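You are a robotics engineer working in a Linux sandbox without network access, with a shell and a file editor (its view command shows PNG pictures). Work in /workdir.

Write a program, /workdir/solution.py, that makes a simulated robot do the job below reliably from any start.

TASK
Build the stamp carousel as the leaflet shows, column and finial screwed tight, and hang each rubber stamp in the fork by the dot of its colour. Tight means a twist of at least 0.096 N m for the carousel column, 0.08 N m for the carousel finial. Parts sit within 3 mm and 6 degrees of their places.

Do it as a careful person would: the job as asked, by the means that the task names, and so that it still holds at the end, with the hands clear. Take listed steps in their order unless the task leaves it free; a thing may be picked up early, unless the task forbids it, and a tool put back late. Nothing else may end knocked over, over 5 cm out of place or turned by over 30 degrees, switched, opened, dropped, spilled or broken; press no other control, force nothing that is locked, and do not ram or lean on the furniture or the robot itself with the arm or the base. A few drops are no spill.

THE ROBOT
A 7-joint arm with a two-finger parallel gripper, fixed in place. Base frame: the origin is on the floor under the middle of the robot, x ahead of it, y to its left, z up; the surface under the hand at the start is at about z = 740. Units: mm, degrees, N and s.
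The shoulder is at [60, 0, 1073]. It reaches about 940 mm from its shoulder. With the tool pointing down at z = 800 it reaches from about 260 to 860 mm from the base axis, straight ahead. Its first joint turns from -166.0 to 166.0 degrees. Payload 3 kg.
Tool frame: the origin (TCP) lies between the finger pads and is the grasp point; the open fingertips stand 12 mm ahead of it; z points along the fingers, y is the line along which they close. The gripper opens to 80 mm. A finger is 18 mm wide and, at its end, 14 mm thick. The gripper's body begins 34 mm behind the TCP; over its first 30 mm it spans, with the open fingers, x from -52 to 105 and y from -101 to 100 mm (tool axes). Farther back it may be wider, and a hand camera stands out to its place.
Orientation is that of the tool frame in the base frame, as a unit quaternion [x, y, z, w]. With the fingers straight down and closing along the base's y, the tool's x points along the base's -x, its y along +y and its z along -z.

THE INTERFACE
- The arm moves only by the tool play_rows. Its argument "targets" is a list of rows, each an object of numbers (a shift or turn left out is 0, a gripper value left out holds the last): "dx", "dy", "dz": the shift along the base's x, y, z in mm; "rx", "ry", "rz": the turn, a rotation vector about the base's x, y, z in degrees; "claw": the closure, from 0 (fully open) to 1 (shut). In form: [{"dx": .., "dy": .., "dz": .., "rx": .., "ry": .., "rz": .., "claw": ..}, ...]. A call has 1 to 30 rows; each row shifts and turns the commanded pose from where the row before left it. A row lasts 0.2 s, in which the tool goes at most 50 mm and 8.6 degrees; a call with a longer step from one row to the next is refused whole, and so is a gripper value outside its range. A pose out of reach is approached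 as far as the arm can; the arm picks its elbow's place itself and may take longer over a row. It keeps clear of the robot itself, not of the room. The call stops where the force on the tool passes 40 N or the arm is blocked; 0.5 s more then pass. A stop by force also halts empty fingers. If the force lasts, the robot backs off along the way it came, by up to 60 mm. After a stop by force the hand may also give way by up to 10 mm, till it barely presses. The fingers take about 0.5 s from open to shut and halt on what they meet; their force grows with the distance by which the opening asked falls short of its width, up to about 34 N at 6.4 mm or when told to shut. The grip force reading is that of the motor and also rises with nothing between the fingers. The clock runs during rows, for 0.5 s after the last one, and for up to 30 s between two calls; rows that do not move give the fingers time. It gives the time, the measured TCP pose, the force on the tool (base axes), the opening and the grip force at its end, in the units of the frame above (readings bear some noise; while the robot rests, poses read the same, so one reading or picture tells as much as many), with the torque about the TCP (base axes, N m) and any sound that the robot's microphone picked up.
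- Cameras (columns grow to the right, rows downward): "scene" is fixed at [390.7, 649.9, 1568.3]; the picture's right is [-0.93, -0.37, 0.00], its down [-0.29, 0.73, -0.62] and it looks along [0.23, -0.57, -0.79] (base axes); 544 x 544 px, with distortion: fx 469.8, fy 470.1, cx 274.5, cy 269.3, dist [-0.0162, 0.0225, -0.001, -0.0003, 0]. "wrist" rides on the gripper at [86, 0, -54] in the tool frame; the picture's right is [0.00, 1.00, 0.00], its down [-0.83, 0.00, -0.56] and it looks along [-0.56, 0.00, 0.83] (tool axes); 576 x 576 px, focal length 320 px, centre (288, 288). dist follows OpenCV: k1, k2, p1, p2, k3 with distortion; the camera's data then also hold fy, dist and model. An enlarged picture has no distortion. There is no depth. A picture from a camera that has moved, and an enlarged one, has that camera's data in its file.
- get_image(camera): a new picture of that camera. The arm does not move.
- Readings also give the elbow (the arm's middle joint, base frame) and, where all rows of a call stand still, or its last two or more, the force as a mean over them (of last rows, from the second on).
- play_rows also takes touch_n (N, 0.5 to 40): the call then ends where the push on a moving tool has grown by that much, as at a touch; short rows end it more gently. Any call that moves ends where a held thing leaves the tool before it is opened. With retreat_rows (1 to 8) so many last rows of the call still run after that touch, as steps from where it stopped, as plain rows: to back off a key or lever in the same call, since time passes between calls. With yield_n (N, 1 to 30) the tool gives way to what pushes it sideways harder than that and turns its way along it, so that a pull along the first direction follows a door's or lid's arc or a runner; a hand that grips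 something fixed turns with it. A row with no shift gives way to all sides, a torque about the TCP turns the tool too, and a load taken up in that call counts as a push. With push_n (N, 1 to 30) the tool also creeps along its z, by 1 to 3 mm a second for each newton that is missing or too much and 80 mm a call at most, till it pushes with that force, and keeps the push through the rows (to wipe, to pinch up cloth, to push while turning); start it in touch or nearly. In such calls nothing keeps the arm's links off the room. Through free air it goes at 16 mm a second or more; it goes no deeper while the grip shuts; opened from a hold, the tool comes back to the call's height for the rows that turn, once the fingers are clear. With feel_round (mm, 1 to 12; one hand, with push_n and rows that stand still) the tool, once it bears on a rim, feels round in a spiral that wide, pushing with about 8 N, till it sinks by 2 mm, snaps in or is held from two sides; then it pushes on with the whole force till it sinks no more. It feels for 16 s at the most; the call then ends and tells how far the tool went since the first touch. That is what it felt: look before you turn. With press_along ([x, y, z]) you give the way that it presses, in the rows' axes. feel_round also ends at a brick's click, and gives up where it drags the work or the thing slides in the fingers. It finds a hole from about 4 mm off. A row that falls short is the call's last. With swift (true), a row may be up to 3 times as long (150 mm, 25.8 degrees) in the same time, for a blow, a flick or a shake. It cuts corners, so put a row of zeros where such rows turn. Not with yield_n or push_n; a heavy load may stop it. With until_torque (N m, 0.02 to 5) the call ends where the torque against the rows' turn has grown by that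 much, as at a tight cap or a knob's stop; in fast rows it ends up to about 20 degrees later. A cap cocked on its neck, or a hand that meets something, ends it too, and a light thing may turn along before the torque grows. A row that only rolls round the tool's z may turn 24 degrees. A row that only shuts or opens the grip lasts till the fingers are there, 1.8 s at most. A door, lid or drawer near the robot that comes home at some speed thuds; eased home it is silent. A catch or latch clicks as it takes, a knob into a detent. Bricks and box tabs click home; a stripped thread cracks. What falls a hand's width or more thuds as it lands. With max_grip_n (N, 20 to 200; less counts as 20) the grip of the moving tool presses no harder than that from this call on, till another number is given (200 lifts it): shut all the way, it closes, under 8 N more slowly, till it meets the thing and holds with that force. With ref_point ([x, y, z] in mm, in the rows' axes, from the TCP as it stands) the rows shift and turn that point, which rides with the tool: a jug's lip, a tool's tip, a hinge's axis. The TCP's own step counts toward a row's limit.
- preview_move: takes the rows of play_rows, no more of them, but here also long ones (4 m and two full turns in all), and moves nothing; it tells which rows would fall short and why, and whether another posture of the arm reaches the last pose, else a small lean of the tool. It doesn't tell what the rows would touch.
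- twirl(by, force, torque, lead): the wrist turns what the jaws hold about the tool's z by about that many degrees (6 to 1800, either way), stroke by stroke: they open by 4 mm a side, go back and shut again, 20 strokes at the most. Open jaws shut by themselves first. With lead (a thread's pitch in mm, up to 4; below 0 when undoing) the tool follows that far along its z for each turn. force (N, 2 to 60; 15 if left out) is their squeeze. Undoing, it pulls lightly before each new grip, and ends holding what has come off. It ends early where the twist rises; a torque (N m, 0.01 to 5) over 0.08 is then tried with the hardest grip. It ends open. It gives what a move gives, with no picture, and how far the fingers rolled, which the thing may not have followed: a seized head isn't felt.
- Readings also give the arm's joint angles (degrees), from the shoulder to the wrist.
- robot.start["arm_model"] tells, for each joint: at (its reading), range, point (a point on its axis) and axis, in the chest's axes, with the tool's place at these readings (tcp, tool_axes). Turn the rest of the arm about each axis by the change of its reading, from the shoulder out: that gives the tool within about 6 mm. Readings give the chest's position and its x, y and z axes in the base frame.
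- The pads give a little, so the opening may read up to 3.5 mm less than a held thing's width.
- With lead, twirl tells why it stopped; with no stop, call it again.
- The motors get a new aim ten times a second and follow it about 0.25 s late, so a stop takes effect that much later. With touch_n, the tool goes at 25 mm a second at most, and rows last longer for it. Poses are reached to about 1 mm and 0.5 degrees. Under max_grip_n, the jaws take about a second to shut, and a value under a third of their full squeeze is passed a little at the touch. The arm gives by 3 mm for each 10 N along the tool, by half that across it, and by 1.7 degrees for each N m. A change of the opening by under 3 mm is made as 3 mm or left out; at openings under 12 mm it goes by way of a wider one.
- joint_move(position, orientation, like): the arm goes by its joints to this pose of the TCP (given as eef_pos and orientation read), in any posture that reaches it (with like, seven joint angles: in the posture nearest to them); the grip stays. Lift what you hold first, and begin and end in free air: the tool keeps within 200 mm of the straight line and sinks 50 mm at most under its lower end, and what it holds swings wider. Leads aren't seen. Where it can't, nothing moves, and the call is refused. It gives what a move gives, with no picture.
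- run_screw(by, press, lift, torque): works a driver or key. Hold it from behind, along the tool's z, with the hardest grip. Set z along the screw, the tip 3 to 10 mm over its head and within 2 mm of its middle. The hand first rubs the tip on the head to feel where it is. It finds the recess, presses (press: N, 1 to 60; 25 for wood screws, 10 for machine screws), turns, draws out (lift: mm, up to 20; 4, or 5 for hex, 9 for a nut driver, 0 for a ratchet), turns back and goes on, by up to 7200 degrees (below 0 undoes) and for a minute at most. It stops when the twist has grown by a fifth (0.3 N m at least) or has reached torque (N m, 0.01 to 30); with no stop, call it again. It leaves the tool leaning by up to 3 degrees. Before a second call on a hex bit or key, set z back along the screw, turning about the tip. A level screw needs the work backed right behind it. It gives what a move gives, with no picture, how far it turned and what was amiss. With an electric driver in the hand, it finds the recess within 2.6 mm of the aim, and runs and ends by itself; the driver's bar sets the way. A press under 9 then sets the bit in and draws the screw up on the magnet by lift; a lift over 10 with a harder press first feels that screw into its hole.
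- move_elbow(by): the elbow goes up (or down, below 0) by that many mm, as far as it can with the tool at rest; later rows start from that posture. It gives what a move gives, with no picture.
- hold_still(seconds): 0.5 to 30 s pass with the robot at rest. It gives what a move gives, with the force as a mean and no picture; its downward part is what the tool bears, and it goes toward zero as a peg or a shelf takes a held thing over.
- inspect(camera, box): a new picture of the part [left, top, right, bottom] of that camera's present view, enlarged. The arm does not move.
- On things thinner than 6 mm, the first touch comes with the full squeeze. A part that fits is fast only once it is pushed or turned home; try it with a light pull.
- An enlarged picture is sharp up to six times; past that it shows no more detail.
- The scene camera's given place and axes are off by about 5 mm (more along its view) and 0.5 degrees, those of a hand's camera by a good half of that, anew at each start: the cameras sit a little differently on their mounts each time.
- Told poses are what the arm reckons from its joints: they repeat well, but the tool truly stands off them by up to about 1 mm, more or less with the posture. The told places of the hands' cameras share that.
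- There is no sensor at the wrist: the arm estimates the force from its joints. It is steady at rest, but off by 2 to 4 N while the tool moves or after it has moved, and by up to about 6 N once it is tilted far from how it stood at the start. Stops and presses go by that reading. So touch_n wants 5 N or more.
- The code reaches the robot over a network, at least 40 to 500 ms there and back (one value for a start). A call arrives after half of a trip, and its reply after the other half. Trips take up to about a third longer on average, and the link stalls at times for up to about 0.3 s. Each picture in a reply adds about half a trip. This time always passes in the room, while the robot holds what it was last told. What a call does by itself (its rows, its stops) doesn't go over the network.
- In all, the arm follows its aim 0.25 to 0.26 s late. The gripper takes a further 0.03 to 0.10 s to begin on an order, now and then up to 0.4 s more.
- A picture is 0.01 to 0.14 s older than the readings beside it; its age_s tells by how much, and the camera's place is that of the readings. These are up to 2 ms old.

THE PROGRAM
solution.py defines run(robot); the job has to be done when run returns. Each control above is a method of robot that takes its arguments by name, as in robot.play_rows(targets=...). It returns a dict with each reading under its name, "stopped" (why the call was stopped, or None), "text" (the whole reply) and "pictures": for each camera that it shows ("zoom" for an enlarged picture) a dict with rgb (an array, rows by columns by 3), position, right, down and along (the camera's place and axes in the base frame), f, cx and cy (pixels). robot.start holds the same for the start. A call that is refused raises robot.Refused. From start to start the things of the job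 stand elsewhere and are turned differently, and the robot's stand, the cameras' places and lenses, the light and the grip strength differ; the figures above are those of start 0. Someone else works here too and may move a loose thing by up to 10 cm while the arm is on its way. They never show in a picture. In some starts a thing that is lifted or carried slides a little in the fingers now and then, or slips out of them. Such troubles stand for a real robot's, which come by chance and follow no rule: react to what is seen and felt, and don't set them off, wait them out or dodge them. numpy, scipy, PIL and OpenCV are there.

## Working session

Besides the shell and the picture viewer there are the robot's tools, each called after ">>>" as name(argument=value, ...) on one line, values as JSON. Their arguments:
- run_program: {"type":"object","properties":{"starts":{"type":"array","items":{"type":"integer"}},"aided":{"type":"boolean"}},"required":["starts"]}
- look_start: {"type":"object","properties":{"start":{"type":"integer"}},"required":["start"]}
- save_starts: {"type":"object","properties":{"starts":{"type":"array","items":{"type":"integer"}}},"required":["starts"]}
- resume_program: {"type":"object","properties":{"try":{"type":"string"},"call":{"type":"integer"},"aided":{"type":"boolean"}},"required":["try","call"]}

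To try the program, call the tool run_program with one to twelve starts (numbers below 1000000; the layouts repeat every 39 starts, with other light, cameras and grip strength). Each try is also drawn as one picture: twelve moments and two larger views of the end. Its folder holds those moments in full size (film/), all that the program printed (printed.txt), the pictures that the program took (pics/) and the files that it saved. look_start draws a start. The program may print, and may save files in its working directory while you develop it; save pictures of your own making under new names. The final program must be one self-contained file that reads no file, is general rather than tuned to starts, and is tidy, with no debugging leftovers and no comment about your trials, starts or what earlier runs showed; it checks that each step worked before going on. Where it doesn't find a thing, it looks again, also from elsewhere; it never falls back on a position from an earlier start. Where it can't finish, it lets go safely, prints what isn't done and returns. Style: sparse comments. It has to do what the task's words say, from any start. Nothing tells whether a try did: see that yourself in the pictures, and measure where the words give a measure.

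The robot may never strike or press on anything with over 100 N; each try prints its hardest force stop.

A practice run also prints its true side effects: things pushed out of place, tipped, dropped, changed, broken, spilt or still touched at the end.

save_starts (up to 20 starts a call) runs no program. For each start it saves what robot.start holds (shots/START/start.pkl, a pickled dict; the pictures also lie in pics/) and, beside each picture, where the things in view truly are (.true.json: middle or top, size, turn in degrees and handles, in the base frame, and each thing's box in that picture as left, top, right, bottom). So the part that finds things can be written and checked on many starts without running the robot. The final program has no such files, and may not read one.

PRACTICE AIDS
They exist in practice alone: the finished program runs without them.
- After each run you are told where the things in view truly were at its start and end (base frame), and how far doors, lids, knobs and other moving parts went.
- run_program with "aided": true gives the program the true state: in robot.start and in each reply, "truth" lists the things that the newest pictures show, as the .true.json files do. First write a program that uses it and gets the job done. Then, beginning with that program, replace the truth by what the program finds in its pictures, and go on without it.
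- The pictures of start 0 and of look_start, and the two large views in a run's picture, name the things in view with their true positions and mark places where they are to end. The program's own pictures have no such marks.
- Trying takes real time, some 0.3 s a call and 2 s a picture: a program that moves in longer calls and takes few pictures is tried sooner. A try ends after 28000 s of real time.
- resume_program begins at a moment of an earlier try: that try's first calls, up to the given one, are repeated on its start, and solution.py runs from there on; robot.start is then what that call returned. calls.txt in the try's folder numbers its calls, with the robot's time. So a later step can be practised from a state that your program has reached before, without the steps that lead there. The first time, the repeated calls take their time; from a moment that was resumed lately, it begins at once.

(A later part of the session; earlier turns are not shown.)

```bash
mkdir -p /tmp/w; cd /workdir; ls -la . src dev dev/old; wc -l src/*
```

```text
.:
total 132
drwxr-xr-x  8 agent agent  4096 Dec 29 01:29 .
drwxr-xr-x 22 root  root   4096 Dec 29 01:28 ..
drwxr-xr-x  3 agent agent  4096 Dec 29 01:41 dev
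-rw-r--r--  1 agent agent   878 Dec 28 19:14 lay.py
-rw-r--r--  1 agent agent   367 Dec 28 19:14 mont.py
drwxr-xr-x  2 agent agent  4096 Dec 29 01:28 pics
drwxr-xr-x 45 agent agent  4096 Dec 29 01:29 runs
drwxr-xr-x 41 agent agent  4096 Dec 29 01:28 shots
-rw-r--r--  1 agent agent 90101 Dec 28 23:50 solution.py
drwxr-xr-x  2 agent agent  4096 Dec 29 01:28 src
drwxr-xr-x  3 agent agent  4096 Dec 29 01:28 start0

dev:
total 236
drwxr-xr-x 3 agent agent   4096 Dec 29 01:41 .
drwxr-xr-x 8 agent agent   4096 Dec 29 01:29 ..
-rw-r--r-- 1 agent agent  13438 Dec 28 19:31 ba.pkl
-rw-r--r-- 1 agent agent   3513 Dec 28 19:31 ba.py
-rw-r--r-- 1 agent agent   1495 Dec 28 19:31 col.py
-rw-r--r-- 1 agent agent    384 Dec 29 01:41 ed.py
-rw-r--r-- 1 agent agent    991 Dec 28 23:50 exp.py
-rw-r--r-- 1 agent agent 128965 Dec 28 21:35 fits013.pkl
-rw-r--r-- 1 agent agent   3821 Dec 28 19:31 geo.py
-rw-r--r-- 1 agent agent    957 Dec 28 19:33 hand.py
-rw-r--r-- 1 agent agent   3217 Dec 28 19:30 kin.py
-rw-r--r-- 1 agent agent    632 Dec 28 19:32 leaf.py
-rw-r--r-- 1 agent agent   2355 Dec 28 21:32 load.py
-rwxr-xr-x 1 agent agent    281 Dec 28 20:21 mk.sh
drwxr-xr-x 3 agent agent   4096 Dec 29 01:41 old
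-rw-r--r-- 1 agent agent   3538 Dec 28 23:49 rec.py
-rw-r--r-- 1 agent agent    981 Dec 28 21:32 replay.py
-rw-r--r-- 1 agent agent   6758 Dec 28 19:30 see.py
-rw-r--r-- 1 agent agent   1408 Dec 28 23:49 slips.py
-rw-r--r-- 1 agent agent    784 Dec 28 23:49 state.py
-rw-r--r-- 1 agent agent   6169 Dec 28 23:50 state_016_start28_734.pkl
-rw-r--r-- 1 agent agent   1188 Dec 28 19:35 t_det.py
-rw-r--r-- 1 agent agent   1529 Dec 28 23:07 t_loc.py

dev/old:
total 12
drwxr-xr-x 3 agent agent 4096 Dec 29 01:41 .
drwxr-xr-x 3 agent agent 4096 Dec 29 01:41 ..
drwxr-xr-x 2 agent agent 4096 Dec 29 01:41 src_016

src:
total 116
drwxr-xr-x 2 agent agent  4096 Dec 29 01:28 .
drwxr-xr-x 8 agent agent  4096 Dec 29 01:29 ..
-rw-r--r-- 1 agent agent 10176 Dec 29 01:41 a_base.py
-rw-r--r-- 1 agent agent  7906 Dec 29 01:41 b_arm.py
-rw-r--r-- 1 agent agent 22065 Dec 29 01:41 c_vision.py
-rw-r--r-- 1 agent agent 20774 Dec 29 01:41 d_cell.py
-rw-r--r-- 1 agent agent 15693 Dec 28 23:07 e_handle.py
-rw-r--r-- 1 agent agent 20645 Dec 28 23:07 f_job.py
  226 src/a_base.py
  159 src/b_arm.py
  416 src/c_vision.py
  402 src/d_cell.py
  315 src/e_handle.py
  437 src/f_job.py
 1955 total
```

```bash
cd /workdir; cat src/a_base.py src/b_arm.py
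```

```text
"""Builds the stamp carousel and hangs the stamps. Units: mm, degrees, N."""
import contextlib
import copy
import functools
import itertools

import cv2
import numpy as np
from scipy.ndimage import gaussian_filter1d
from scipy.optimize import linear_sum_assignment
from scipy.spatial.transform import Rotation

X, Y, Z = np.eye(3)
DOWN = np.diag([-1.0, 1.0, -1.0])


def turn(axis, degrees=1.0):
    return cv2.Rodrigues(np.radians(np.asarray(axis, float) * degrees))[0]


def rotvec(R):
    return np.degrees(Rotation.from_matrix(R).as_rotvec())


def norm(v):
    return float(np.linalg.norm(v))


def unit(v):
    return np.asarray(v, float) / max(norm(v), 1e-9)


def flat(v):
    return np.array([v[0], v[1], 0.0])


def heading(degrees):
    return np.array([np.cos(np.radians(degrees)), np.sin(np.radians(degrees)), 0.0])


def bearing(v):
    return float(np.degrees(np.arctan2(v[1], v[0])))


def wrap(degrees):
    return (degrees + 180.0) % 360.0 - 180.0


def swing(a, b):
    """The shortest rotation that takes direction a to direction b."""
    axis = np.cross(a, b)
    return turn(unit(axis), np.degrees(np.arctan2(norm(axis), a @ b)))


def tool(facing, lean=0.0):
    """Fingers down, camera looking along `facing`, fingertips swung that way by `lean`."""
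    return turn(Z, facing) @ turn(Y, -lean) @ DOWN


def lathe(profile, at=(0, 0), sides=36):
    angles = np.linspace(0, 2 * np.pi, sides, endpoint=False)
    return np.vstack([np.c_[at[0] + r * np.cos(angles), at[1] + r * np.sin(angles), np.full(sides, z)]
                      for r, z in profile])


def cuboid(xs, ys, zs):
    return np.array(list(itertools.product(xs, ys, zs)), float)


def ring(radius, height, count=8, phase=0.0):
    return [radius * heading(phase + 360 * i / count) + height * Z for i in range(count)]


# The hand, in the tool frame. Finger shapes are for the +y finger of shut jaws.
LENS = np.array([86.0, 0.0, -53.6])
LENS_AXES = turn(Y, -34.22) @ np.array([Y, -X, Z]).T
FINGER_SHAPES = [cuboid((-9.5, 9.5), (0, 14.5), (-7, 12.5)),
                 np.vstack([cuboid((-10, 10), (7, 15), (-6,)), cuboid((-12, 12), (8, 26), (-24, -36))])]
PALM_FACE = cuboid((-18, 18), (-100, 100), (-60, -34))
FINGER_BALLS = np.array([(x, y, z, 4.0) for x in (-5, 5) for y, z in
                         ((4, 8), (10, 8), (4, -2), (10, -2), (14, -11), (18, -18), (21, -25), (21, -32))])
HAND_BALLS = np.array([(0, y, z, r) for y in range(-84, 85, 14) for z, r in ((-53, 20), (-76, 24), (-100, 24))]
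                      + [(-43, y, z, 11) for y in (-9, 9) for z in (-54, -65, -76)]
                      + [(95, 0, -66, 22), (72, 0, -76, 10), (56, 0, -83, 10), (40, 0, -90, 10)]
                      + [(0, 0, z, 48) for z in (-135, -165, -200, -235)]
                      + [(*v, 26) for v in ring(66, -130)], float)

# Log brightness, log red over blue and log greenness, each less that of the table top.
PAINTS = {"white": (0.65, 0.23, 0.02), "black": (-0.7, 0.31, -0.04), "yellow": (0.15, 1.55, 0.52),
          "orange": (-0.15, 1.52, 0.04), "red": (-0.3, 1.32, -0.47), "brown": (-0.45, 0.7, -0.05),
          "pink": (0.35, 0.5, -0.37), "purple": (-0.2, -0.03, -0.58), "blue": (-0.15, -0.72, -0.16),
          "green": (-0.28, 0.19, 0.6)}
TONES = dict(PAINTS, beech=(-0.05, 0.8, 0.04), walnut=(-0.42, 0.7, -0.11), brass=(0.0, 0.95, 0.15),
             iron=(-0.5, 0.28, -0.01), steel=(0.05, 0.26, 0.01), paper=(0.6, 0.36, 0.05))
BLENDS = {"dot": tuple(PAINTS), "vivid": ("yellow", "orange", "red", "pink", "purple", "blue", "green")}
GREY = np.float32([0.25, 0.0])

STUD_TOP, BOSS_TOP = 42.0, 28.0
COLUMN_LENGTH, FLANGE_TOP, SPINDLE_TOP = 150.6, 100.0, 139.6
PLATE, HUB_TOP, COLLAR_HEIGHT = 3.6, 29.5, 8.5
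DOT_RADIUS, SEAT_RADIUS, RIM_RADIUS = 58.0, 81.5, 104.0
KNOB_BASE = 46.2
CLEAR_HEIGHT = 85.0  # over the tops of standing stamps
LIFT = 9.0  # of a knob over the wheel, to pass the bumps of its fork

# Convex pieces as (stuff, corners); later ones are drawn over earlier ones.
SHAPES = {
    "foot": [("iron", lathe([(65.7, 1.8), (65.7, 5.7), (63.7, 8.6)], sides=72)),
             ("steel", lathe([(4, BOSS_TOP), (4, 39), (2.8, STUD_TOP)]))],
    "column": [("walnut", lathe([(15.9, 0), (15.9, 5), (11.35, 10)])),
               ("walnut", lathe([(11.35, 10), (11.35, 87.6)])),
               ("walnut", lathe([(11.35, 87.6), (17.85, 95.8), (17.85, FLANGE_TOP)])),
               ("steel", lathe([(4.9, FLANGE_TOP), (4.9, 138.3), (4.3, SPINDLE_TOP)])),
               ("steel", lathe([(2.8, SPINDLE_TOP), (2.8, 149.3), (1.5, COLUMN_LENGTH)]))],
    "wheel": [("dot", lathe([(9.47, PLATE)], at)) for at in ring(DOT_RADIUS, 0, 10)]
             + [("steel", lathe([(14, PLATE), (14, 27.4), (13, HUB_TOP)])), ("hole", lathe([(5.28, HUB_TOP)]))],
    "collar": [("brass", lathe([(11.9, 7.6), (11.6, 8.3)])), ("hole", lathe([(5.34, 7.7)]))],
    "finial": [("walnut", lathe([(10.5, 0), (12.35, 1.6), (12.45, 15.4), (10.4, 21.9), (4.9, 28), (1, 29.9)]))],
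    "stamp": [("beech", cuboid((-18.8, 18.8), (-8.8, 8.8), (2.5, 15.1))),
              ("paint", lathe([(6.45, 15.1), (4.47, 18.1)])), ("paint", lathe([(4.47, 18), (4.47, 46)])),
              ("paint", lathe([(9, 44.5), (11.95, 49.2), (11.97, 63.3), (9, 69.4), (0.5, 71.3)]))],
    "leaflet": [("paper", np.array([(x, y, z) for x, z in ((0, 2), (150, 266)) for y in (-212, 212)], float))],
}
SHAPES["knob"] = SHAPES["stamp"][-1:]
# Cylinders (radius, bottom, top), some drawn out along x and y, that enclose each kind of part.
SOLIDS = {
    "foot": [(66, 0, 10), (42, 0, 16), (21, 0, BOSS_TOP), (4, 0, STUD_TOP)],
    "column": [(16, 0, 9), (11.5, 0, 90), (18, 90, FLANGE_TOP), (5, 0, COLUMN_LENGTH)],
    "wheel": [(RIM_RADIUS, 0, PLATE), (14, 0, HUB_TOP)],
    "collar": [(12, 0, COLLAR_HEIGHT)],
    "finial": [(12.5, 0, 30)],
    "stamp": [(2, 0, 15, 17, 7), (6, 0, 45), (12, 45, 72)],
}
# Ways of resting on the table: attitude, height of the origin, period of the yaw.
RESTS = {
    "foot": [(np.eye(3), 0, 0)],
    "column": [(turn(Y, 88.3), 14.5, 360), (np.eye(3), 0, 0)],
    "wheel": [(np.eye(3), 0, 36)],
    "collar": [(np.eye(3), 0, 0)],
    "finial": [(np.eye(3), 0, 0), (turn(Y, 90), 12.4, 360)],
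    "stamp": [(np.eye(3), 0, 180), (turn(Y, 86) @ turn(Z, 90), 8.7, 360), (turn(Y, 98), 19, 360)],
    "leaflet": [(np.eye(3), 0, 360)],
}
# Where each kind is gripped: height of the pads' middle, and the diameter there.
GRIPS = {"column": (120, 9.8), "wheel": (20, 28), "collar": (4, 24), "finial": (9, 25), "stamp": (59, 24)}
# Points where a part's colour should show (weight over 0) or should not (under 0).
MARKS = {
    "foot": [("iron", v, 1) for v in ring(50, 11) + ring(30, 16, 4)] + [("table", v, 1) for v in ring(82, 0, 12)],
    "column": [("walnut", z * Z, 1) for z in (8, 25, 42, 59, 76, 93)] + [("steel", z * Z, 0.5) for z in (112, 130)]
              + [("walnut", v, -0.5) for v in cuboid((0,), (-26, 26), (20, 50, 80))]
              + [("walnut", z * Z, -0.5) for z in (-18, 125)],
    "wheel": [("vivid", v, 1) for v in ring(DOT_RADIUS, PLATE, 10)]
             + [("vivid", v, -0.5) for v in ring(DOT_RADIUS, PLATE, 10, 18) + ring(86, PLATE, 10, 18)],
    "collar": [("brass", v, 1) for v in ring(8.5, 8)] + [("brass", v, -1) for v in ring(19, 8)],
    "finial": [("walnut", v, 1) for v in ring(5, 15, 4)] + [("walnut", v, -0.5) for v in ring(23, 15)],
    "stamp": [("paint", v, 1) for v in ring(5, 58, 4)] + [("paint", v, -0.5) for v in ring(25, 58)]
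             + [("beech", v, 0.7) for v in cuboid((-13, 13), (0,), (12,))],
    "leaflet": [("paper", np.array([0.57 * z, y, z]), 1) for z in (10, 45) for y in (-196, -150, -25, 25, 150, 196)]
               + [("paper", np.array([-18.0, y, 0]), -1) for y in (-196, -100, 0, 100, 196)]
               + [("paper", np.array([0.57 * z, y, z]), -1) for z in (10, 45) for y in (-230, 230)],
}


class Trouble(Exception):
    """A step did not go as planned and may be tried again."""


class NoWay(Trouble):
    """A pose cannot be reached; nothing has moved."""


class Part:
    def __init__(self, kind, colour=None):
        self.kind, self.colour = kind, colour
        self.name = f"{colour} {kind}" if colour else kind
        self.p, self.R = None, np.eye(3)
        self.fitted, self.lost_near = False, None
        self.label_known = False  # once it is, a stamp's label is on its +y side

    def at(self, p, R=None):
        other = copy.copy(self)
        other.p, other.R = np.array(p, float), self.R if R is None else R
        return other

    def forget(self, near=None):
        self.lost_near = near if near is not None else self.lost_near if self.p is None else self.middle
        self.p, self.fitted, self.label_known = None, False, False

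    def world(self, local):
        return self.p + np.asarray(local, float) @ self.R.T

    @property
    def upright(self):
        return self.R[2, 2] > 0.8

    @property
    def middle(self):
        return self.world(Z * max(points[:, 2].max() for _, points in SHAPES[self.kind]) / 2)

    @property
    def lowest(self):
        return self.hull_points()[:, 2].min()

    def pieces(self):
        return [(self.colour if stuff == "paint" else stuff, self.world(points)) for stuff, points in SHAPES[self.kind]]

    def distance(self, points):
        local = (points - self.p) @ self.R
        x, y, z = local.T
        if self.kind == "leaflet":
            return np.max([0.492 * z - 0.871 * x - 4, abs(y) - 218, z - 270, x - 200], axis=0)
        gaps = [np.stack([np.hypot(*np.maximum(abs(local[:, :2]) - (drawn or 0), 0).T) - r, np.maximum(low - z, z - high)])
                for r, low, high, *drawn in SOLIDS[self.kind]]
        return np.min([np.linalg.norm(np.maximum(g, 0), axis=0) + np.minimum(g.max(0), 0) for g in gaps], axis=0)

    def hull_points(self):
        return self.world(hull_points(self.kind))


@functools.cache
def hull_points(kind):
    points = []
    for r, low, high, *drawn in SOLIDS[kind]:
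        circles = lathe([(r, z) for z in np.linspace(low, high, 2 + int((high - low) / 20))], sides=8 + 4 * int(r / 12))
        points.append(circles + np.sign(circles.round(3)) * ([*drawn, 0] if drawn else 0))
    return np.vstack(points)


class Arm:
    """Kinematics of the arm, from the model that the robot gives at the start."""

    def __init__(self, start):
        model = start["arm_model"]
        axes = np.array(start["chest axes"], float).T
        origin = np.array(start["chest position"], float)
        self.zero = np.array(model["at"], float)
        self.low, self.high = np.array(model["range"], float).T + [[6], [-6]]
        self.low[3] = 30.0  # the elbow is straight just short of this
        self.points = np.array(model["point"], float) @ axes.T + origin
        self.axes = np.array([unit(axes @ a) for a in model["axis"]])
        self.tcp = axes @ model["tcp"] + origin
        self.frame = Rotation.from_matrix(axes @ np.array(model["tool_axes"], float).T).as_matrix()
        self.base = flat(self.points[0])

    def forward(self, q):
        R, t, points, axes = np.eye(3), np.zeros(3), [], []
        for point, axis, angle in zip(self.points, self.axes, q - self.zero):
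            points.append(R @ point + t)
            axes.append(R @ axis)
            R = R @ turn(axis, angle)
            t = points[-1] - R @ point
        return R @ self.tcp + t, R @ self.frame, np.array(points), np.array(axes)

    def solve(self, p, R, q, relax=0):
        """Joint angles near q for a tool pose, or None. For `relax` steps the elbow is drawn upright."""
        q = np.array(q, float)
        for i in range(40):
            tcp, frame, points, axes = self.forward(q)
            error = np.r_[(p - tcp) / 300, cv2.Rodrigues(R @ frame.T)[0].ravel()]
            if norm(error) < 1.5e-3 and i >= relax:
                return q
            J = np.vstack([np.cross(axes, tcp - points).T / 300, axes.T])
            error *= min(1, 0.4 / max(norm(error), 1e-9))
            pull = np.zeros(7)
            pull[2] = -0.8 * np.radians(q[2]) * (i < relax)
            for _ in range(2):
                inverse = J.T @ np.linalg.inv(J @ J.T + 1e-3 * np.eye(6))
                step = np.degrees(inverse @ (error - J @ pull) + pull)
                stuck = (q + step < self.low) | (q + step > self.high)
                if not stuck.any():
                    break
                J[:, stuck] = 0
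            q = np.clip(q + step * min(1, 25 / max(abs(step).max(), 1e-9)), self.low, self.high)
        return None

    def posture(self, p, R):
        """An elbow-up posture for a tool pose, or None."""
        if norm(p - 207 * R[:, 2] - self.points[0]) > 812:
            return None
        azimuth, middle = bearing(p - self.base), (self.low[6] + self.high[6]) / 2
        roll = middle + wrap(azimuth - bearing(R[:, 1]) + 90 - middle)
        q = self.solve(p, R, [azimuth, 15, 0, 115, 0, 50, roll], relax=8)
        return q if q is not None and abs(q[2]) < 60 and q[3] > 37 and abs(q[4]) < 125 else None

    def strain(self, q):
        """How awkward a posture is: small in the middle of the joints' ranges."""
        edges = np.minimum(q - self.low, self.high - q)
        return np.maximum(30 - edges, 0).sum() / 3 + abs(q[4]) / 15 + max(25 - q[5], 0) / 3

    def balls(self, q):
        """Balls (x, y, z, radius) that enclose the forearm and the wrist."""
        _, _, points, axes = self.forward(q)
        elbow, wrist = points[3], points[5]
        spine = [(*(wrist + share * (elbow - wrist)), 66) for share in np.linspace(0, 1, 7)]
        cheeks = [(*(wrist + share * (elbow - wrist) + side * axes[5]), 52) for side in (-70, 70) for share in (0, 0.2)]
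        return np.array(spine + cheeks + [(*(wrist + points[6]) / 2, 62)])


class Hand:
    """The robot's controls, in absolute poses."""

    def __init__(self, robot):
        self.robot, self.arm, self.camera = robot, Arm(robot.start), Camera()
        self.still = True
        self.note(robot.start)

    def note(self, reply, aim=None):
        self.reply, self.stopped = reply, reply["stopped"]
        self.p, self.R = np.array(reply["eef_pos"], float), Rotation.from_quat(reply["orientation"]).as_matrix()
        self.q, self.width = np.array(reply["joint angles"], float), reply["width"]
        self.force = np.array(reply["wrist_force"], float)
        miss = np.inf if aim is None or self.stopped else norm(aim[0] - self.p)
        self.aim = aim if miss < 2.5 else (self.p, self.R)
        return miss < 14

    def call(self, control, aim=None, **arguments):
        self.still = control == "hold_still"
        try:
            return self.note(getattr(self.robot, control)(**arguments), aim)
        except self.robot.Refused as refusal:
            raise Trouble(f"{control} was refused: {refusal}") from None

    def follow(self, poses, **options):
        for first in range(0, len(poses), 30):
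            rows, (p, R) = [], self.aim
            for next_p, next_R in poses[first:first + 30]:
                change = np.r_[next_p - p, rotvec(next_R @ R.T)]
                rows.append(dict(zip(("dx", "dy", "dz", "rx", "ry", "rz"), change.tolist())))
                p, R = next_p, next_R
            if not self.call("play_rows", (p, R), targets=rows, **options):
                return False
        return True

    def line(self, p, R=None, speed=120, **options):
        start_p, start_R = self.aim
        spin = rotvec((start_R if R is None else R) @ start_R.T)
        count = 1 + int(max(norm(p - start_p) / (0.2 * speed), norm(spin) / 7))
        steps = [0.4] + [1] * (count - 1) + [0.6, 0.25] if speed > 30 else [1] * count
        shares = np.cumsum(steps) / sum(steps)
        return self.follow([(start_p + s * (p - start_p), turn(s * spin) @ start_R) for s in shares], **options)

    def shift(self, by, speed=120, **options):
        return self.line(self.aim[0] + by, None, speed, **options)

    def orbit(self, centre, angle, rate=20, sink=0.0, **options):
        """Turns the tool about the upright line through `centre`."""
        start_p, start_R = self.aim
        steps = [0.25, 0.6] + [1] * (1 + int(abs(angle) / (0.2 * rate))) + [0.7, 0.4, 0.2, 0.1]
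        shares = np.cumsum(steps) / sum(steps)
        return self.follow([(centre + turn(Z, s * angle) @ (start_p - centre) - s * sink * Z,
                             turn(Z, s * angle) @ start_R) for s in shares], **options)

    def joints(self, p, R, q):
        """Goes straight through joint space: in one move or, if that is refused, row by row."""
        try:
            return self.call("joint_move", (p, R), position=p.tolist(),
                             orientation=Rotation.from_matrix(R).as_quat().tolist(), like=q.tolist())
        except Trouble:
            path = np.linspace(self.q, q, 3 + int(abs(q - self.q) @ [2, 2, 2, 2, 1, 1, 1] / 5))
            return self.follow([self.arm.forward(step)[:2] for step in path[1:-1]] + [(p, R)])

    def jaws(self, width):
        self.call("play_rows", self.aim, targets=[{"claw": float(np.clip(1 - width / 80, 0, 1))}])

    def come_to_rest(self):
        if not self.still:
            self.call("hold_still", self.aim, seconds=0.5)

    def picture(self):
        self.come_to_rest()
        return View(self.robot.get_image(camera="wrist")["pictures"]["wrist"], self.camera, self.width)

    def close_up(self, points, margin=10):
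        """An enlarged picture that takes in the given points."""
        self.come_to_rest()
        local = ((points - self.p) @ self.R - LENS) @ LENS_AXES
        depth = np.maximum(local[:, 2:], 30)
        uv, pad = 288 + 320 * local[:, :2] / depth, 320 * margin / depth
        low, high = np.clip((uv - pad).min(0), 0, 576), np.clip((uv + pad).max(0), 0, 576)
        half = int(np.clip((high - low).max() / 2, 56, 288))
        if half > 260:
            return self.picture()
        u, v = np.clip((low + high) / 2, half, 576 - half).astype(int).tolist()
        reply = self.robot.inspect(camera="wrist", box=[u - half, v - half, u + half, v + half])
        return View(reply["pictures"]["zoom"], self.camera, self.width)
```

```bash
cd /workdir; cat src/c_vision.py
```

```text
def sample(image, uv):
    points = np.asarray(uv, np.float32).reshape(-1, 2)
    count = len(points)
    points = np.vstack([points, np.zeros((512 - count % 512, 2), np.float32)]).reshape(-1, 512, 2)
    values = cv2.remap(image, points, None, cv2.INTER_LINEAR, borderMode=cv2.BORDER_REPLICATE)
    return values.reshape(-1, *image.shape[2:])[:count].reshape(*uv.shape[:-1], *image.shape[2:])


def log_tones(rgb):
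    r, g, b = np.moveaxis(np.log(rgb + np.float32(4)), -1, 0)
    return np.stack([(r + g + b) / 3, r - b, g - (r + b) / 2], -1)


def mismatch(tones, stuff, shade=0.0):
    """Squared distance of colours from a material's, with room for shade and sheen."""
    light, chroma = tones[..., 0], tones[..., 1:]
    if stuff == "table":
        return (np.maximum(abs(chroma[..., 0] + 0.06) - 0.15, 0) / 0.05) ** 2 + (chroma[..., 1] / 0.1) ** 2
    if stuff in BLENDS:
        return functools.reduce(np.minimum, (mismatch(tones, paint, shade) for paint in BLENDS[stuff]))
    own = np.float32(TONES[stuff][1:]) - GREY
    strength = np.clip((chroma - GREY) @ own / max(own @ own, 1e-6), 0.7, 1.3)
    off = ((chroma - GREY - strength[..., None] * own) ** 2).sum(-1) / (0.085 + 0.07 * norm(own)) ** 2
    return off + (np.maximum(abs(light - TONES[stuff][0] + shade / 2) - 0.25 - shade / 2, 0) / 0.2) ** 2


def likeness(tones, stuff, shade=0.0):
    return np.exp(-0.5 * mismatch(tones, stuff, shade))


class Camera:
    """What is learnt about a camera: how it truly sits on its mount, and how the table looks to it."""

    def __init__(self):
        self.mount = np.zeros(6)
        self.table_tone = np.zeros(3, np.float32)

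    def balance(self, views):
        tones = np.vstack([log_tones(v.rgb[:v.size * 2 // 3:3, ::3]).reshape(-1, 3) for v in views])
        self.table_tone = np.median(tones[tones[:, 1] < np.percentile(tones[:, 1], 60)], axis=0)


class View:
    def __init__(self, picture, camera, width=None):
        self.rgb = np.ascontiguousarray(picture["rgb"], np.uint8)
        self.told = np.array(picture["position"], float)
        self.axes = Rotation.from_matrix(np.array([picture[k] for k in ("right", "down", "along")]).T).as_matrix()
        self.f, self.size = picture["f"], len(self.rgb)
        self.centre = np.array([picture["cx"], picture["cy"]]) - 0.5
        self.camera, self.width = camera, width
        self.hand_R = self.axes @ LENS_AXES.T
        self.hand_p = self.told - self.hand_R @ LENS
        r, g, b = np.moveaxis(np.float32(self.rgb), -1, 0)
        self.signal = np.dstack([(r + g + b) / 3, 1.5 * (r - b), 1.5 * (g - (r + b) / 2)])
        self.grains = {}

    @property
    def eye(self):
        return self.told + self.axes @ self.camera.mount[:3]

    @property
    def R(self):
        return self.axes @ turn(self.camera.mount[3:])

    def project(self, points):
        local = (points - self.eye) @ self.R
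        return self.centre + self.f * local[..., :2] / np.maximum(local[..., 2:], 1.0)

    def scale(self, point):
        return self.f / max((point - self.eye) @ self.R[:, 2], 1.0)

    def holds(self, uv, margin=3):
        return ((uv >= margin) & (uv <= np.array(self.rgb.shape[1::-1]) - 1 - margin)).all(-1)

    def tones(self, uv=None):
        return log_tones(self.rgb if uv is None else sample(self.rgb, uv)) - self.camera.table_tone

    def hand(self):
        if self.width is None:
            return []
        pieces = [(shape + Y * self.width / 2) * [1, side, 1] for shape in FINGER_SHAPES for side in (-1, 1)]
        return [Hull(self, self.hand_p + piece @ self.hand_R.T) for piece in pieces + [PALM_FACE]]

    def open_area(self, screens):
        """255 where the picture looks downward, past the hand and past the screens (convex sets of points)."""
        v, u = np.ogrid[:self.size, :self.rgb.shape[1]]
        right, down, along = self.R[2]
        area = 255 * np.uint8(right * (u - self.centre[0]) + down * (v - self.centre[1]) + along * self.f < 0)
        for hull in self.hand():
            cv2.fillConvexPoly(area, hull.corners.astype(np.int32), 0)
        area = cv2.erode(area, np.ones((17, 17), np.uint8))
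        for points in screens:
            if ((points - self.eye) @ self.R[:, 2]).min() > 10:
                cv2.fillConvexPoly(area, Hull(self, points).corners.astype(np.int32), 0)
        return cv2.erode(area, np.ones((5, 5), np.uint8))

    def grain(self, blur):
        """Edge direction (as a doubled angle) times edge strength, 0 to 1."""
        blur = round(2 * min(max(blur, 0.5), 6)) / 2
        if blur not in self.grains:
            smooth = cv2.GaussianBlur(self.signal, (0, 0), blur)
            gx, gy = (cv2.Sobel(smooth, cv2.CV_32F, *d) * ((blur + 0.7) / 8) for d in ((1, 0), (0, 1)))
            xx, yy, xy = (gx * gx).sum(2), (gy * gy).sum(2), (gx * gy).sum(2)
            total = xx + yy + (0.03 * smooth[..., 0] + 1.5) ** 2
            self.grains = {blur: np.dstack([(xx - yy) / total, 2 * xy / total])}
        return self.grains[blur]

    def edges(self, uv, normals, reach):
        """How far along its normal each point is from the nearest strong edge, and how sure that edge is."""
        step = max(0.5, reach / 14)
        count = int(reach / step) + 4
        steps = np.arange(-count, count + 1) * step
        across = np.array([-1, 0, 1])[:, None, None, None] * max(step, 0.8) * (normals[:, None, ::-1] * [1, -1])
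        profile = sample(self.signal, uv[:, None] + steps[:, None] * normals[:, None] + across).mean(0)
        profile = gaussian_filter1d(profile, 1.2, axis=1, mode="nearest")
        slope = np.linalg.norm(profile[:, 2:] - profile[:, :-2], axis=2)
        peaks = (slope[:, 1:-1] >= slope[:, :-2]) & (slope[:, 1:-1] > slope[:, 2:])
        floor = 0.02 * profile[:, count, :1] + 1.5
        merit = peaks * np.sqrt(np.maximum(slope[:, 1:-1] - floor, 0)) * np.exp(-(steps[2:-2] / reach) ** 2)
        best, rows = merit.argmax(1) + 1, np.arange(len(uv))
        left, middle, right = (slope[rows, best + k] for k in (-1, 0, 1))
        shift = np.clip(0.5 * (right - left) / np.maximum(2 * middle - left - right, 1e-6), -0.5, 0.5)
        sure = np.clip(middle / floor[:, 0] - 1, 0, 1) * (merit.max(1) > 0)
        return steps[best + 1] + shift * step, sure


class Hull:
    def __init__(self, view, points):
        uv = view.project(points)
        self.first = cv2.convexHull(uv.astype(np.float32), returnPoints=False).ravel()
        self.second = np.roll(self.first, -1)
        self.corners = uv[self.first]
        sides = uv[self.second] - self.corners
        self.lengths = np.maximum(np.linalg.norm(sides, axis=1), 1e-9)
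        self.normals = sides[:, ::-1] * [1, -1] / self.lengths[:, None]
        self.offsets = (self.normals * self.corners).sum(1)

    def outside(self, uv):
        return (uv @ self.normals.T - self.offsets).max(-1)


def outline(view, part, others=()):
    """Points on the part's visible edges, their outward normals in the picture, and the stuff inside them."""
    scale = view.scale(part.middle)
    spots, normals, stuffs = np.zeros((0, 3)), np.zeros((0, 2)), np.zeros(0, object)
    if scale > view.f / 40:
        return spots, normals, stuffs
    pieces = part.pieces()
    hulls = [Hull(view, points) for _, points in pieces]
    step = max(scale * (1.0 if len(pieces) < 5 else 2.0), 1.5, max(h.lengths.sum() for h in hulls) / 150)
    for i, (hull, (stuff, points)) in enumerate(zip(hulls, pieces)):
        ends = np.cumsum(hull.lengths)
        along = np.arange(step / 2, ends[-1], step)
        side = np.searchsorted(ends, along)
        share = ((ends[side] - along) / hull.lengths[side])[:, None]
        new = points[hull.first[side]] * share + points[hull.second[side]] * (1 - share)
        uv = view.project(new)
        keep = view.holds(uv)
        for j, other in enumerate(hulls):
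            if j > i or (j < i and pieces[j][0] == stuff):
                keep &= other.outside(uv + hull.normals[side] * 0.15 * scale) > 0
        spots, normals = np.vstack([spots, new[keep]]), np.vstack([normals, hull.normals[side][keep]])
        stuffs = np.r_[stuffs, [stuff] * keep.sum()]
    uv = view.project(spots)
    keep = np.ones(len(uv), bool)
    for hull in view.hand():
        keep &= hull.outside(uv) > 1 + 0.5 * scale
    sight = unit(part.middle - view.eye)
    for other in others:
        if other.kind == "wheel":
            local, eye = (spots - other.p) @ other.R, (view.eye - other.p) @ other.R
            crossing = local + (eye - local) * (-local[:, 2:] / np.maximum(eye[2] - local[:, 2:], 1))
            keep &= (local[:, 2] > 0) | (np.hypot(*crossing.T[:2]) > RIM_RADIUS)
        offset = other.middle - part.middle
        if offset @ sight < 0 and norm(np.cross(offset, sight)) < 130:
            for _, points in other.pieces():
                keep &= Hull(view, points).outside(uv) > 1
    return spots[keep], normals[keep], stuffs[keep]


def seek(part, views, span, step, turns=(np.eye(3),), plane=(X, Y), pivot=None, others=(), floors=()):
    """Moves the part to the shift, turn and floor at which its outline lies best on the pictures' edges."""
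    ticks = np.arange(-round(span / step), round(span / step) + 1) * step
    shifts = np.array(list(itertools.product(ticks, ticks))) @ np.array(plane)
    pivot = part.middle if pivot is None else pivot
    best = (-1.0, part.p, part.R)
    for R, floor in itertools.product(turns, floors or [None]):
        trial = part.at(pivot + R @ (part.p - pivot), R @ part.R)
        if floor is not None:
            trial.p[2] += floor - trial.lowest
        total, count = np.zeros(len(shifts)), 10
        for view in views:
            spots, normals, _ = outline(view, trial, others)
            if len(spots):
                skip = 1 + len(spots) // 70
                (nx, ny), spots = normals[::skip].T, spots[::skip]
                grain = sample(view.grain(0.6 * step * view.scale(pivot)), view.project(spots + shifts[:, None]))
                total += skip * (grain[..., 0] @ (nx * nx - ny * ny) + grain[..., 1] @ (2 * nx * ny))
                count += skip * len(spots)
        if total.max() / count > best[0]:
            best = (total.max() / count, trial.p + shifts[total.argmax()], trial.R)
    _, part.p, part.R = best


def adjust(sightings, slack, reaches, frame=np.eye(3), others=(), camera=None):
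    """Fits the poses of (part, views) pairs to edges; with a camera, also its mount and the table's height."""
    spread = np.r_[np.tile(slack, len(sightings)), [4, 4, 5, 0.4, 0.4, 0.4, 1.0] if camera else np.zeros(7)] + 1e-4
    moved = np.zeros(len(spread))
    if camera:
        moved[-7:-1] = camera.mount
    for reach in reaches:
        H, b = np.diag(spread ** -2.0), -moved / spread ** 2
        for i, (part, views) in enumerate(sightings):
            slots = np.r_[6 * i:6 * i + 6, -7:0]
            for view in views:
                spots, normals, _ = outline(view, part, others)
                if len(spots) < 5:
                    continue
                uv, scale = view.project(spots), view.scale(part.middle)
                window = max(reach, 1.5 / scale)
                gaps, sure = view.edges(uv, normals, window * scale)
                gaps = gaps / scale
                g = np.stack([((view.project(spots + 0.01 * e) - uv) * normals).sum(1) for e in np.eye(3)], 1)
                g /= 0.01 * scale
                J = np.c_[g @ frame, np.radians(np.cross(spots - part.middle, g)) @ frame,
                          -g @ view.axes, -np.radians(np.cross(spots - view.eye, g)) @ view.axes, g[:, 2]]
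                weights = sure / (1 + (gaps / (0.35 * window)) ** 2) ** 2 / (0.3 ** 2 + (0.6 / scale) ** 2)
                H[np.ix_(slots, slots)] += J.T @ (J * weights[:, None])
                b[slots] += J.T @ (weights * gaps)
        change = np.linalg.solve(H, b)
        moved += change
        for (part, _), own in zip(sightings, change[:-7].reshape(-1, 6)):
            R, middle = turn(frame @ own[3:]), part.middle
            part.p, part.R = middle + R @ (part.p - middle) + frame @ own[:3] + change[-1] * Z, R @ part.R
        if camera:
            camera.mount = camera.mount + change[-7:-1]
    return moved[-1]


def agreement(part, views, others=()):
    """The share of the outline that lies on edges, and how well the colours just inside it match."""
    hits, colours = [np.zeros(8)], [np.zeros(3)]
    for view in views:
        spots, normals, stuffs = outline(view, part, others)
        if len(spots) < 5:
            continue
        uv, scale = view.project(spots), view.scale(part.middle)
        near = max(0.5 * scale, 0.9)
        gaps, sure = view.edges(uv, normals, 2 * near)
        hits.append((abs(gaps) < near) * np.minimum(2 * sure, 1))
        tones = view.tones(uv - normals * max(3 * scale, 2))
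        for stuff in set(stuffs) - {"hole", "steel"}:
            colours.append(likeness(tones[stuffs == stuff], stuff, shade=0.6))
    return np.concatenate(hits).mean(), np.concatenate(colours).mean()


def settle(part, views, span, yaws=(0,), others=()):
    """Finds a part that rests within `span` of where it is thought to be."""
    step = max(span / 6, 0.8)
    seek(part, views, span, step, [turn(Z, yaw) for yaw in yaws], others=others)
    tip = 0 if part.upright else 1.5
    adjust([(part, views)], [5, 5, tip / 2, tip, tip, 10], [2 * step, 1.5, 1, 0.7, 0.6], others=others)
    return agreement(part, views, others)


def settle_propped(part, views, floor, yaws, others):
    """Finds a part that leans or lies on something, near where it is thought to be."""
    views = sorted(views, key=lambda view: -len(outline(view, part, others)[0]))[:4]
    tips = [turn((a, b, 0)) for a in range(-24, 25, 8) for b in range(-24, 25, 8) if np.hypot(a, b) < 28]
    for _ in range(2):
        seek(part, views, 21, 3, tips, others=others, floors=(floor, floor + 10, floor + 20))
        seek(part, views, 15, 3, [turn(part.R[:, 2] if part.upright else Z, yaw) for yaw in yaws], others=others)
        tips = [turn((a, b, 0)) for a in range(-12, 13, 4) for b in range(-12, 13, 4)]
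    adjust([(part, views)], [8, 8, 8, 8, 8, 10], [6, 5, 4, 3, 2, 1.5, 1, 0.7, 0.6], others=others)
    return agreement(part, views, others) if part.lowest > floor - 3 else (0, 0)


def read_label(stamp, view):
    """Turns the stamp's frame so that its label is on the +y side, if the picture shows a long side."""
    sight = unit(view.eye - stamp.world(9 * Z)) @ stamp.R
    face = view.project(stamp.world(cuboid(np.linspace(-11, 11, 12), (8.8 * np.sign(sight[1]),), (7.5, 9, 10.5))))
    wood = view.project(stamp.world(cuboid((-16, -13, 13, 16), np.sign(sight[1]) * np.array([3, 6]), (15.1,))))
    if abs(sight[1]) < 0.25 or not view.holds(face).all():
        return
    light, warmth, _ = view.tones(face).T
    paleness = np.median(view.tones(wood)[:, 1]) - np.median(warmth)
    pattern = np.percentile(light, 90) - np.percentile(light, 10)
    print("   label", stamp.name, round(paleness + pattern, 2), sight)  #D
    if (paleness + pattern > 0.42) != (sight[1] > 0):
        stamp.R = stamp.R @ turn(Z, 180)
    stamp.label_known = True


class Dots:
    """The colours of the wheel's dots, in the order of the wheel's frame."""

    def __init__(self, wheel, views):
        self.tones, _ = self.read(wheel, views)
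        costs = np.array([np.sqrt(mismatch(self.tones, paint)) for paint in PAINTS])
        self.angles = dict(zip(PAINTS, 36.0 * linear_sum_assignment(costs)[1]))
        print("   dots", sorted(self.angles, key=self.angles.get))  #D

    @staticmethod
    def read(wheel, views, others=()):
        spots = wheel.world([[dot + v for v in ring(5, 0, 6)] for dot in ring(DOT_RADIUS, PLATE, 10)])
        samples = [[] for _ in spots]
        for view in views:
            uv = view.project(spots)
            seen = view.holds(uv)
            for hull in view.hand() + [Hull(view, points) for other in others for _, points in other.pieces()]:
                seen &= hull.outside(uv) > 2
            for tones, mask, kept in zip(view.tones(uv), seen, samples):
                kept.extend(tones[mask])
        seen = np.array([len(kept) > 2 for kept in samples])
        return np.array([np.median(kept, axis=0) if kept else np.zeros(3) for kept in samples]), seen

    def align(self, wheel, views, others=()):
        """Turns the wheel's frame by whole forks till the colours are in their places."""
        tones, seen = self.read(wheel, views, others)
        if seen.sum() >= 4:
            costs = [np.linalg.norm((tones - np.roll(self.tones, k, 0))[seen] * [0.5, 1, 1], axis=1).mean()
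                     for k in range(10)]
            if min(costs) < 0.7 * costs[0]:
                wheel.R = wheel.R @ turn(Z, 36 * np.argmin(costs))
                print("   realigned", np.round(costs, 2))  #D


class Chart:
    """Several views laid over each other on a grid across the table, at any height."""
    CELL = 3.0

    def __init__(self, views, table, low, high, screens=()):
        self.views, self.table = views, table
        self.low = np.array(low[:2], float)
        self.size = tuple(int((high[i] - low[i]) / self.CELL) for i in (0, 1))
        self.areas = [view.open_area(screens) for view in views]
        self.maps, self.layers = {}, {}

    def overlay(self, images, height):
        total = np.zeros(self.size[::-1], np.float32)
        for view, image in zip(self.views, images):
            lens = np.array([[view.f, 0, view.centre[0]], [0, view.f, view.centre[1]], [0, 0, 1]])
            plane = np.c_[self.CELL * X, self.CELL * Y, np.r_[self.low, self.table + height] - view.eye]
            total += cv2.warpPerspective(image, lens @ view.R.T @ plane, self.size,
                                         flags=cv2.INTER_LINEAR | cv2.WARP_INVERSE_MAP)
        return total / 255

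    def layer(self, stuff, height=0.0):
        height = 4 * round(height / 4)
        if (stuff, height) not in self.layers:
            if stuff not in self.maps:
                self.maps[stuff] = [np.uint8(likeness(v.tones(), stuff) * a) for v, a in zip(self.views, self.areas)]
            self.layers[stuff, height] = self.overlay(self.maps[stuff], height) / (self.overlay(self.areas, height) + 0.3)
        return self.layers[stuff, height]

    def top(self):
        """Corners of the table top, as far as it is seen."""
        mask = cv2.morphologyEx((self.layer("table") > 0.45).astype(np.uint8), cv2.MORPH_OPEN, np.ones((5, 5)))
        contours = cv2.findContours(mask, cv2.RETR_EXTERNAL, cv2.CHAIN_APPROX_SIMPLE)[0]
        if not contours:
            raise Trouble("the table top is not in view")
        return (cv2.convexHull(max(contours, key=cv2.contourArea))[:, 0] * self.CELL + self.low).astype(np.float32)

    def guesses(self, part, rest, count=4):
        attitude, lift, period = rest
        marks = MARKS[part.kind]
        yaws = np.arange(0, period, {36: 6, 180: 45, 360: 10}[period]) if period else [0]
        width, height = self.size
        best, best_yaw = np.full((height, width), -9, np.float32), np.zeros((height, width), np.float32)
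        for yaw in yaws:
            score = np.zeros((height, width), np.float32)
            for stuff, spot, weight in marks:
                spot = turn(Z, yaw) @ attitude @ spot + lift * Z
                layer = self.layer(part.colour if stuff == "paint" else stuff, max(spot[2], 0))
                dx, dy = np.round(spot[:2] / self.CELL).astype(int)
                if abs(dx) < width and abs(dy) < height:
                    score[max(-dy, 0):height - max(dy, 0), max(-dx, 0):width - max(dx, 0)] += (
                        weight * layer[max(dy, 0):height - max(-dy, 0), max(dx, 0):width - max(-dx, 0)])
            best_yaw[score > best] = yaw
            best = np.maximum(best, score)
        best /= sum(weight for _, _, weight in marks if weight > 0)
        found = []
        while len(found) < count and best.max() > max([0.08] + [0.5 * score for score, _ in found]):
            row, col = np.unravel_index(best.argmax(), best.shape)
            p = np.r_[self.low + self.CELL * np.array([col, row]), self.table + lift]
            found.append((best[row, col], part.at(p, turn(Z, best_yaw[row, col]) @ attitude)))
            cv2.circle(best, (int(col), int(row)), 7, -9, -1)
        return found

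    def find(self, part, others, top, least=0.45, props=True):
        """The best-supported pose of the part that is within `top` and not taken by another, or None."""
        self.maps, self.layers = {}, {}
        spans = {0: (0,), 36: range(-18, 18, 3), 180: range(-75, 91, 15), 360: range(-16, 17, 4)}
        guesses = [(score, guess, spans[rest[2]]) for rest in RESTS[part.kind] for score, guess in self.guesses(part, rest)
                   if cv2.pointPolygonTest(top, tuple(guess.middle[:2]), False) >= 0]
        guesses.sort(key=lambda item: -item[0])
        best, best_merit, best_edge = None, 0.0, 0.0
        for propped in (False, True):
            if propped and (best_edge > 0.7 or not props):
                break
            for score, guess, yaws in guesses[:4] if propped else guesses:
                if best_merit > score * 0.9 or (propped and score < 0.15):
                    break
                trial = guess.at(guess.p)
                if propped:
                    edge, colour = settle_propped(trial, self.views, self.table, yaws, others)
                    edge -= 0.12
                else:
                    edge, colour = settle(trial, self.views, 18 if part.kind == "leaflet" else 9, yaws, others)
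                gaps = [other.distance(trial.middle[None])[0] for other in others if other.kind != "leaflet"]
                if propped: print("   propped", part.name, round(score, 2), round(edge, 2), round(colour, 2), trial.p, trial.R[:, 2], round(best_edge, 2))  #D
                if edge > least and colour > 0.25 and min(gaps, default=9) > 2 and score * edge ** 2 > best_merit:
                    best, best_merit, best_edge = trial, score * edge ** 2, edge
        return best
```

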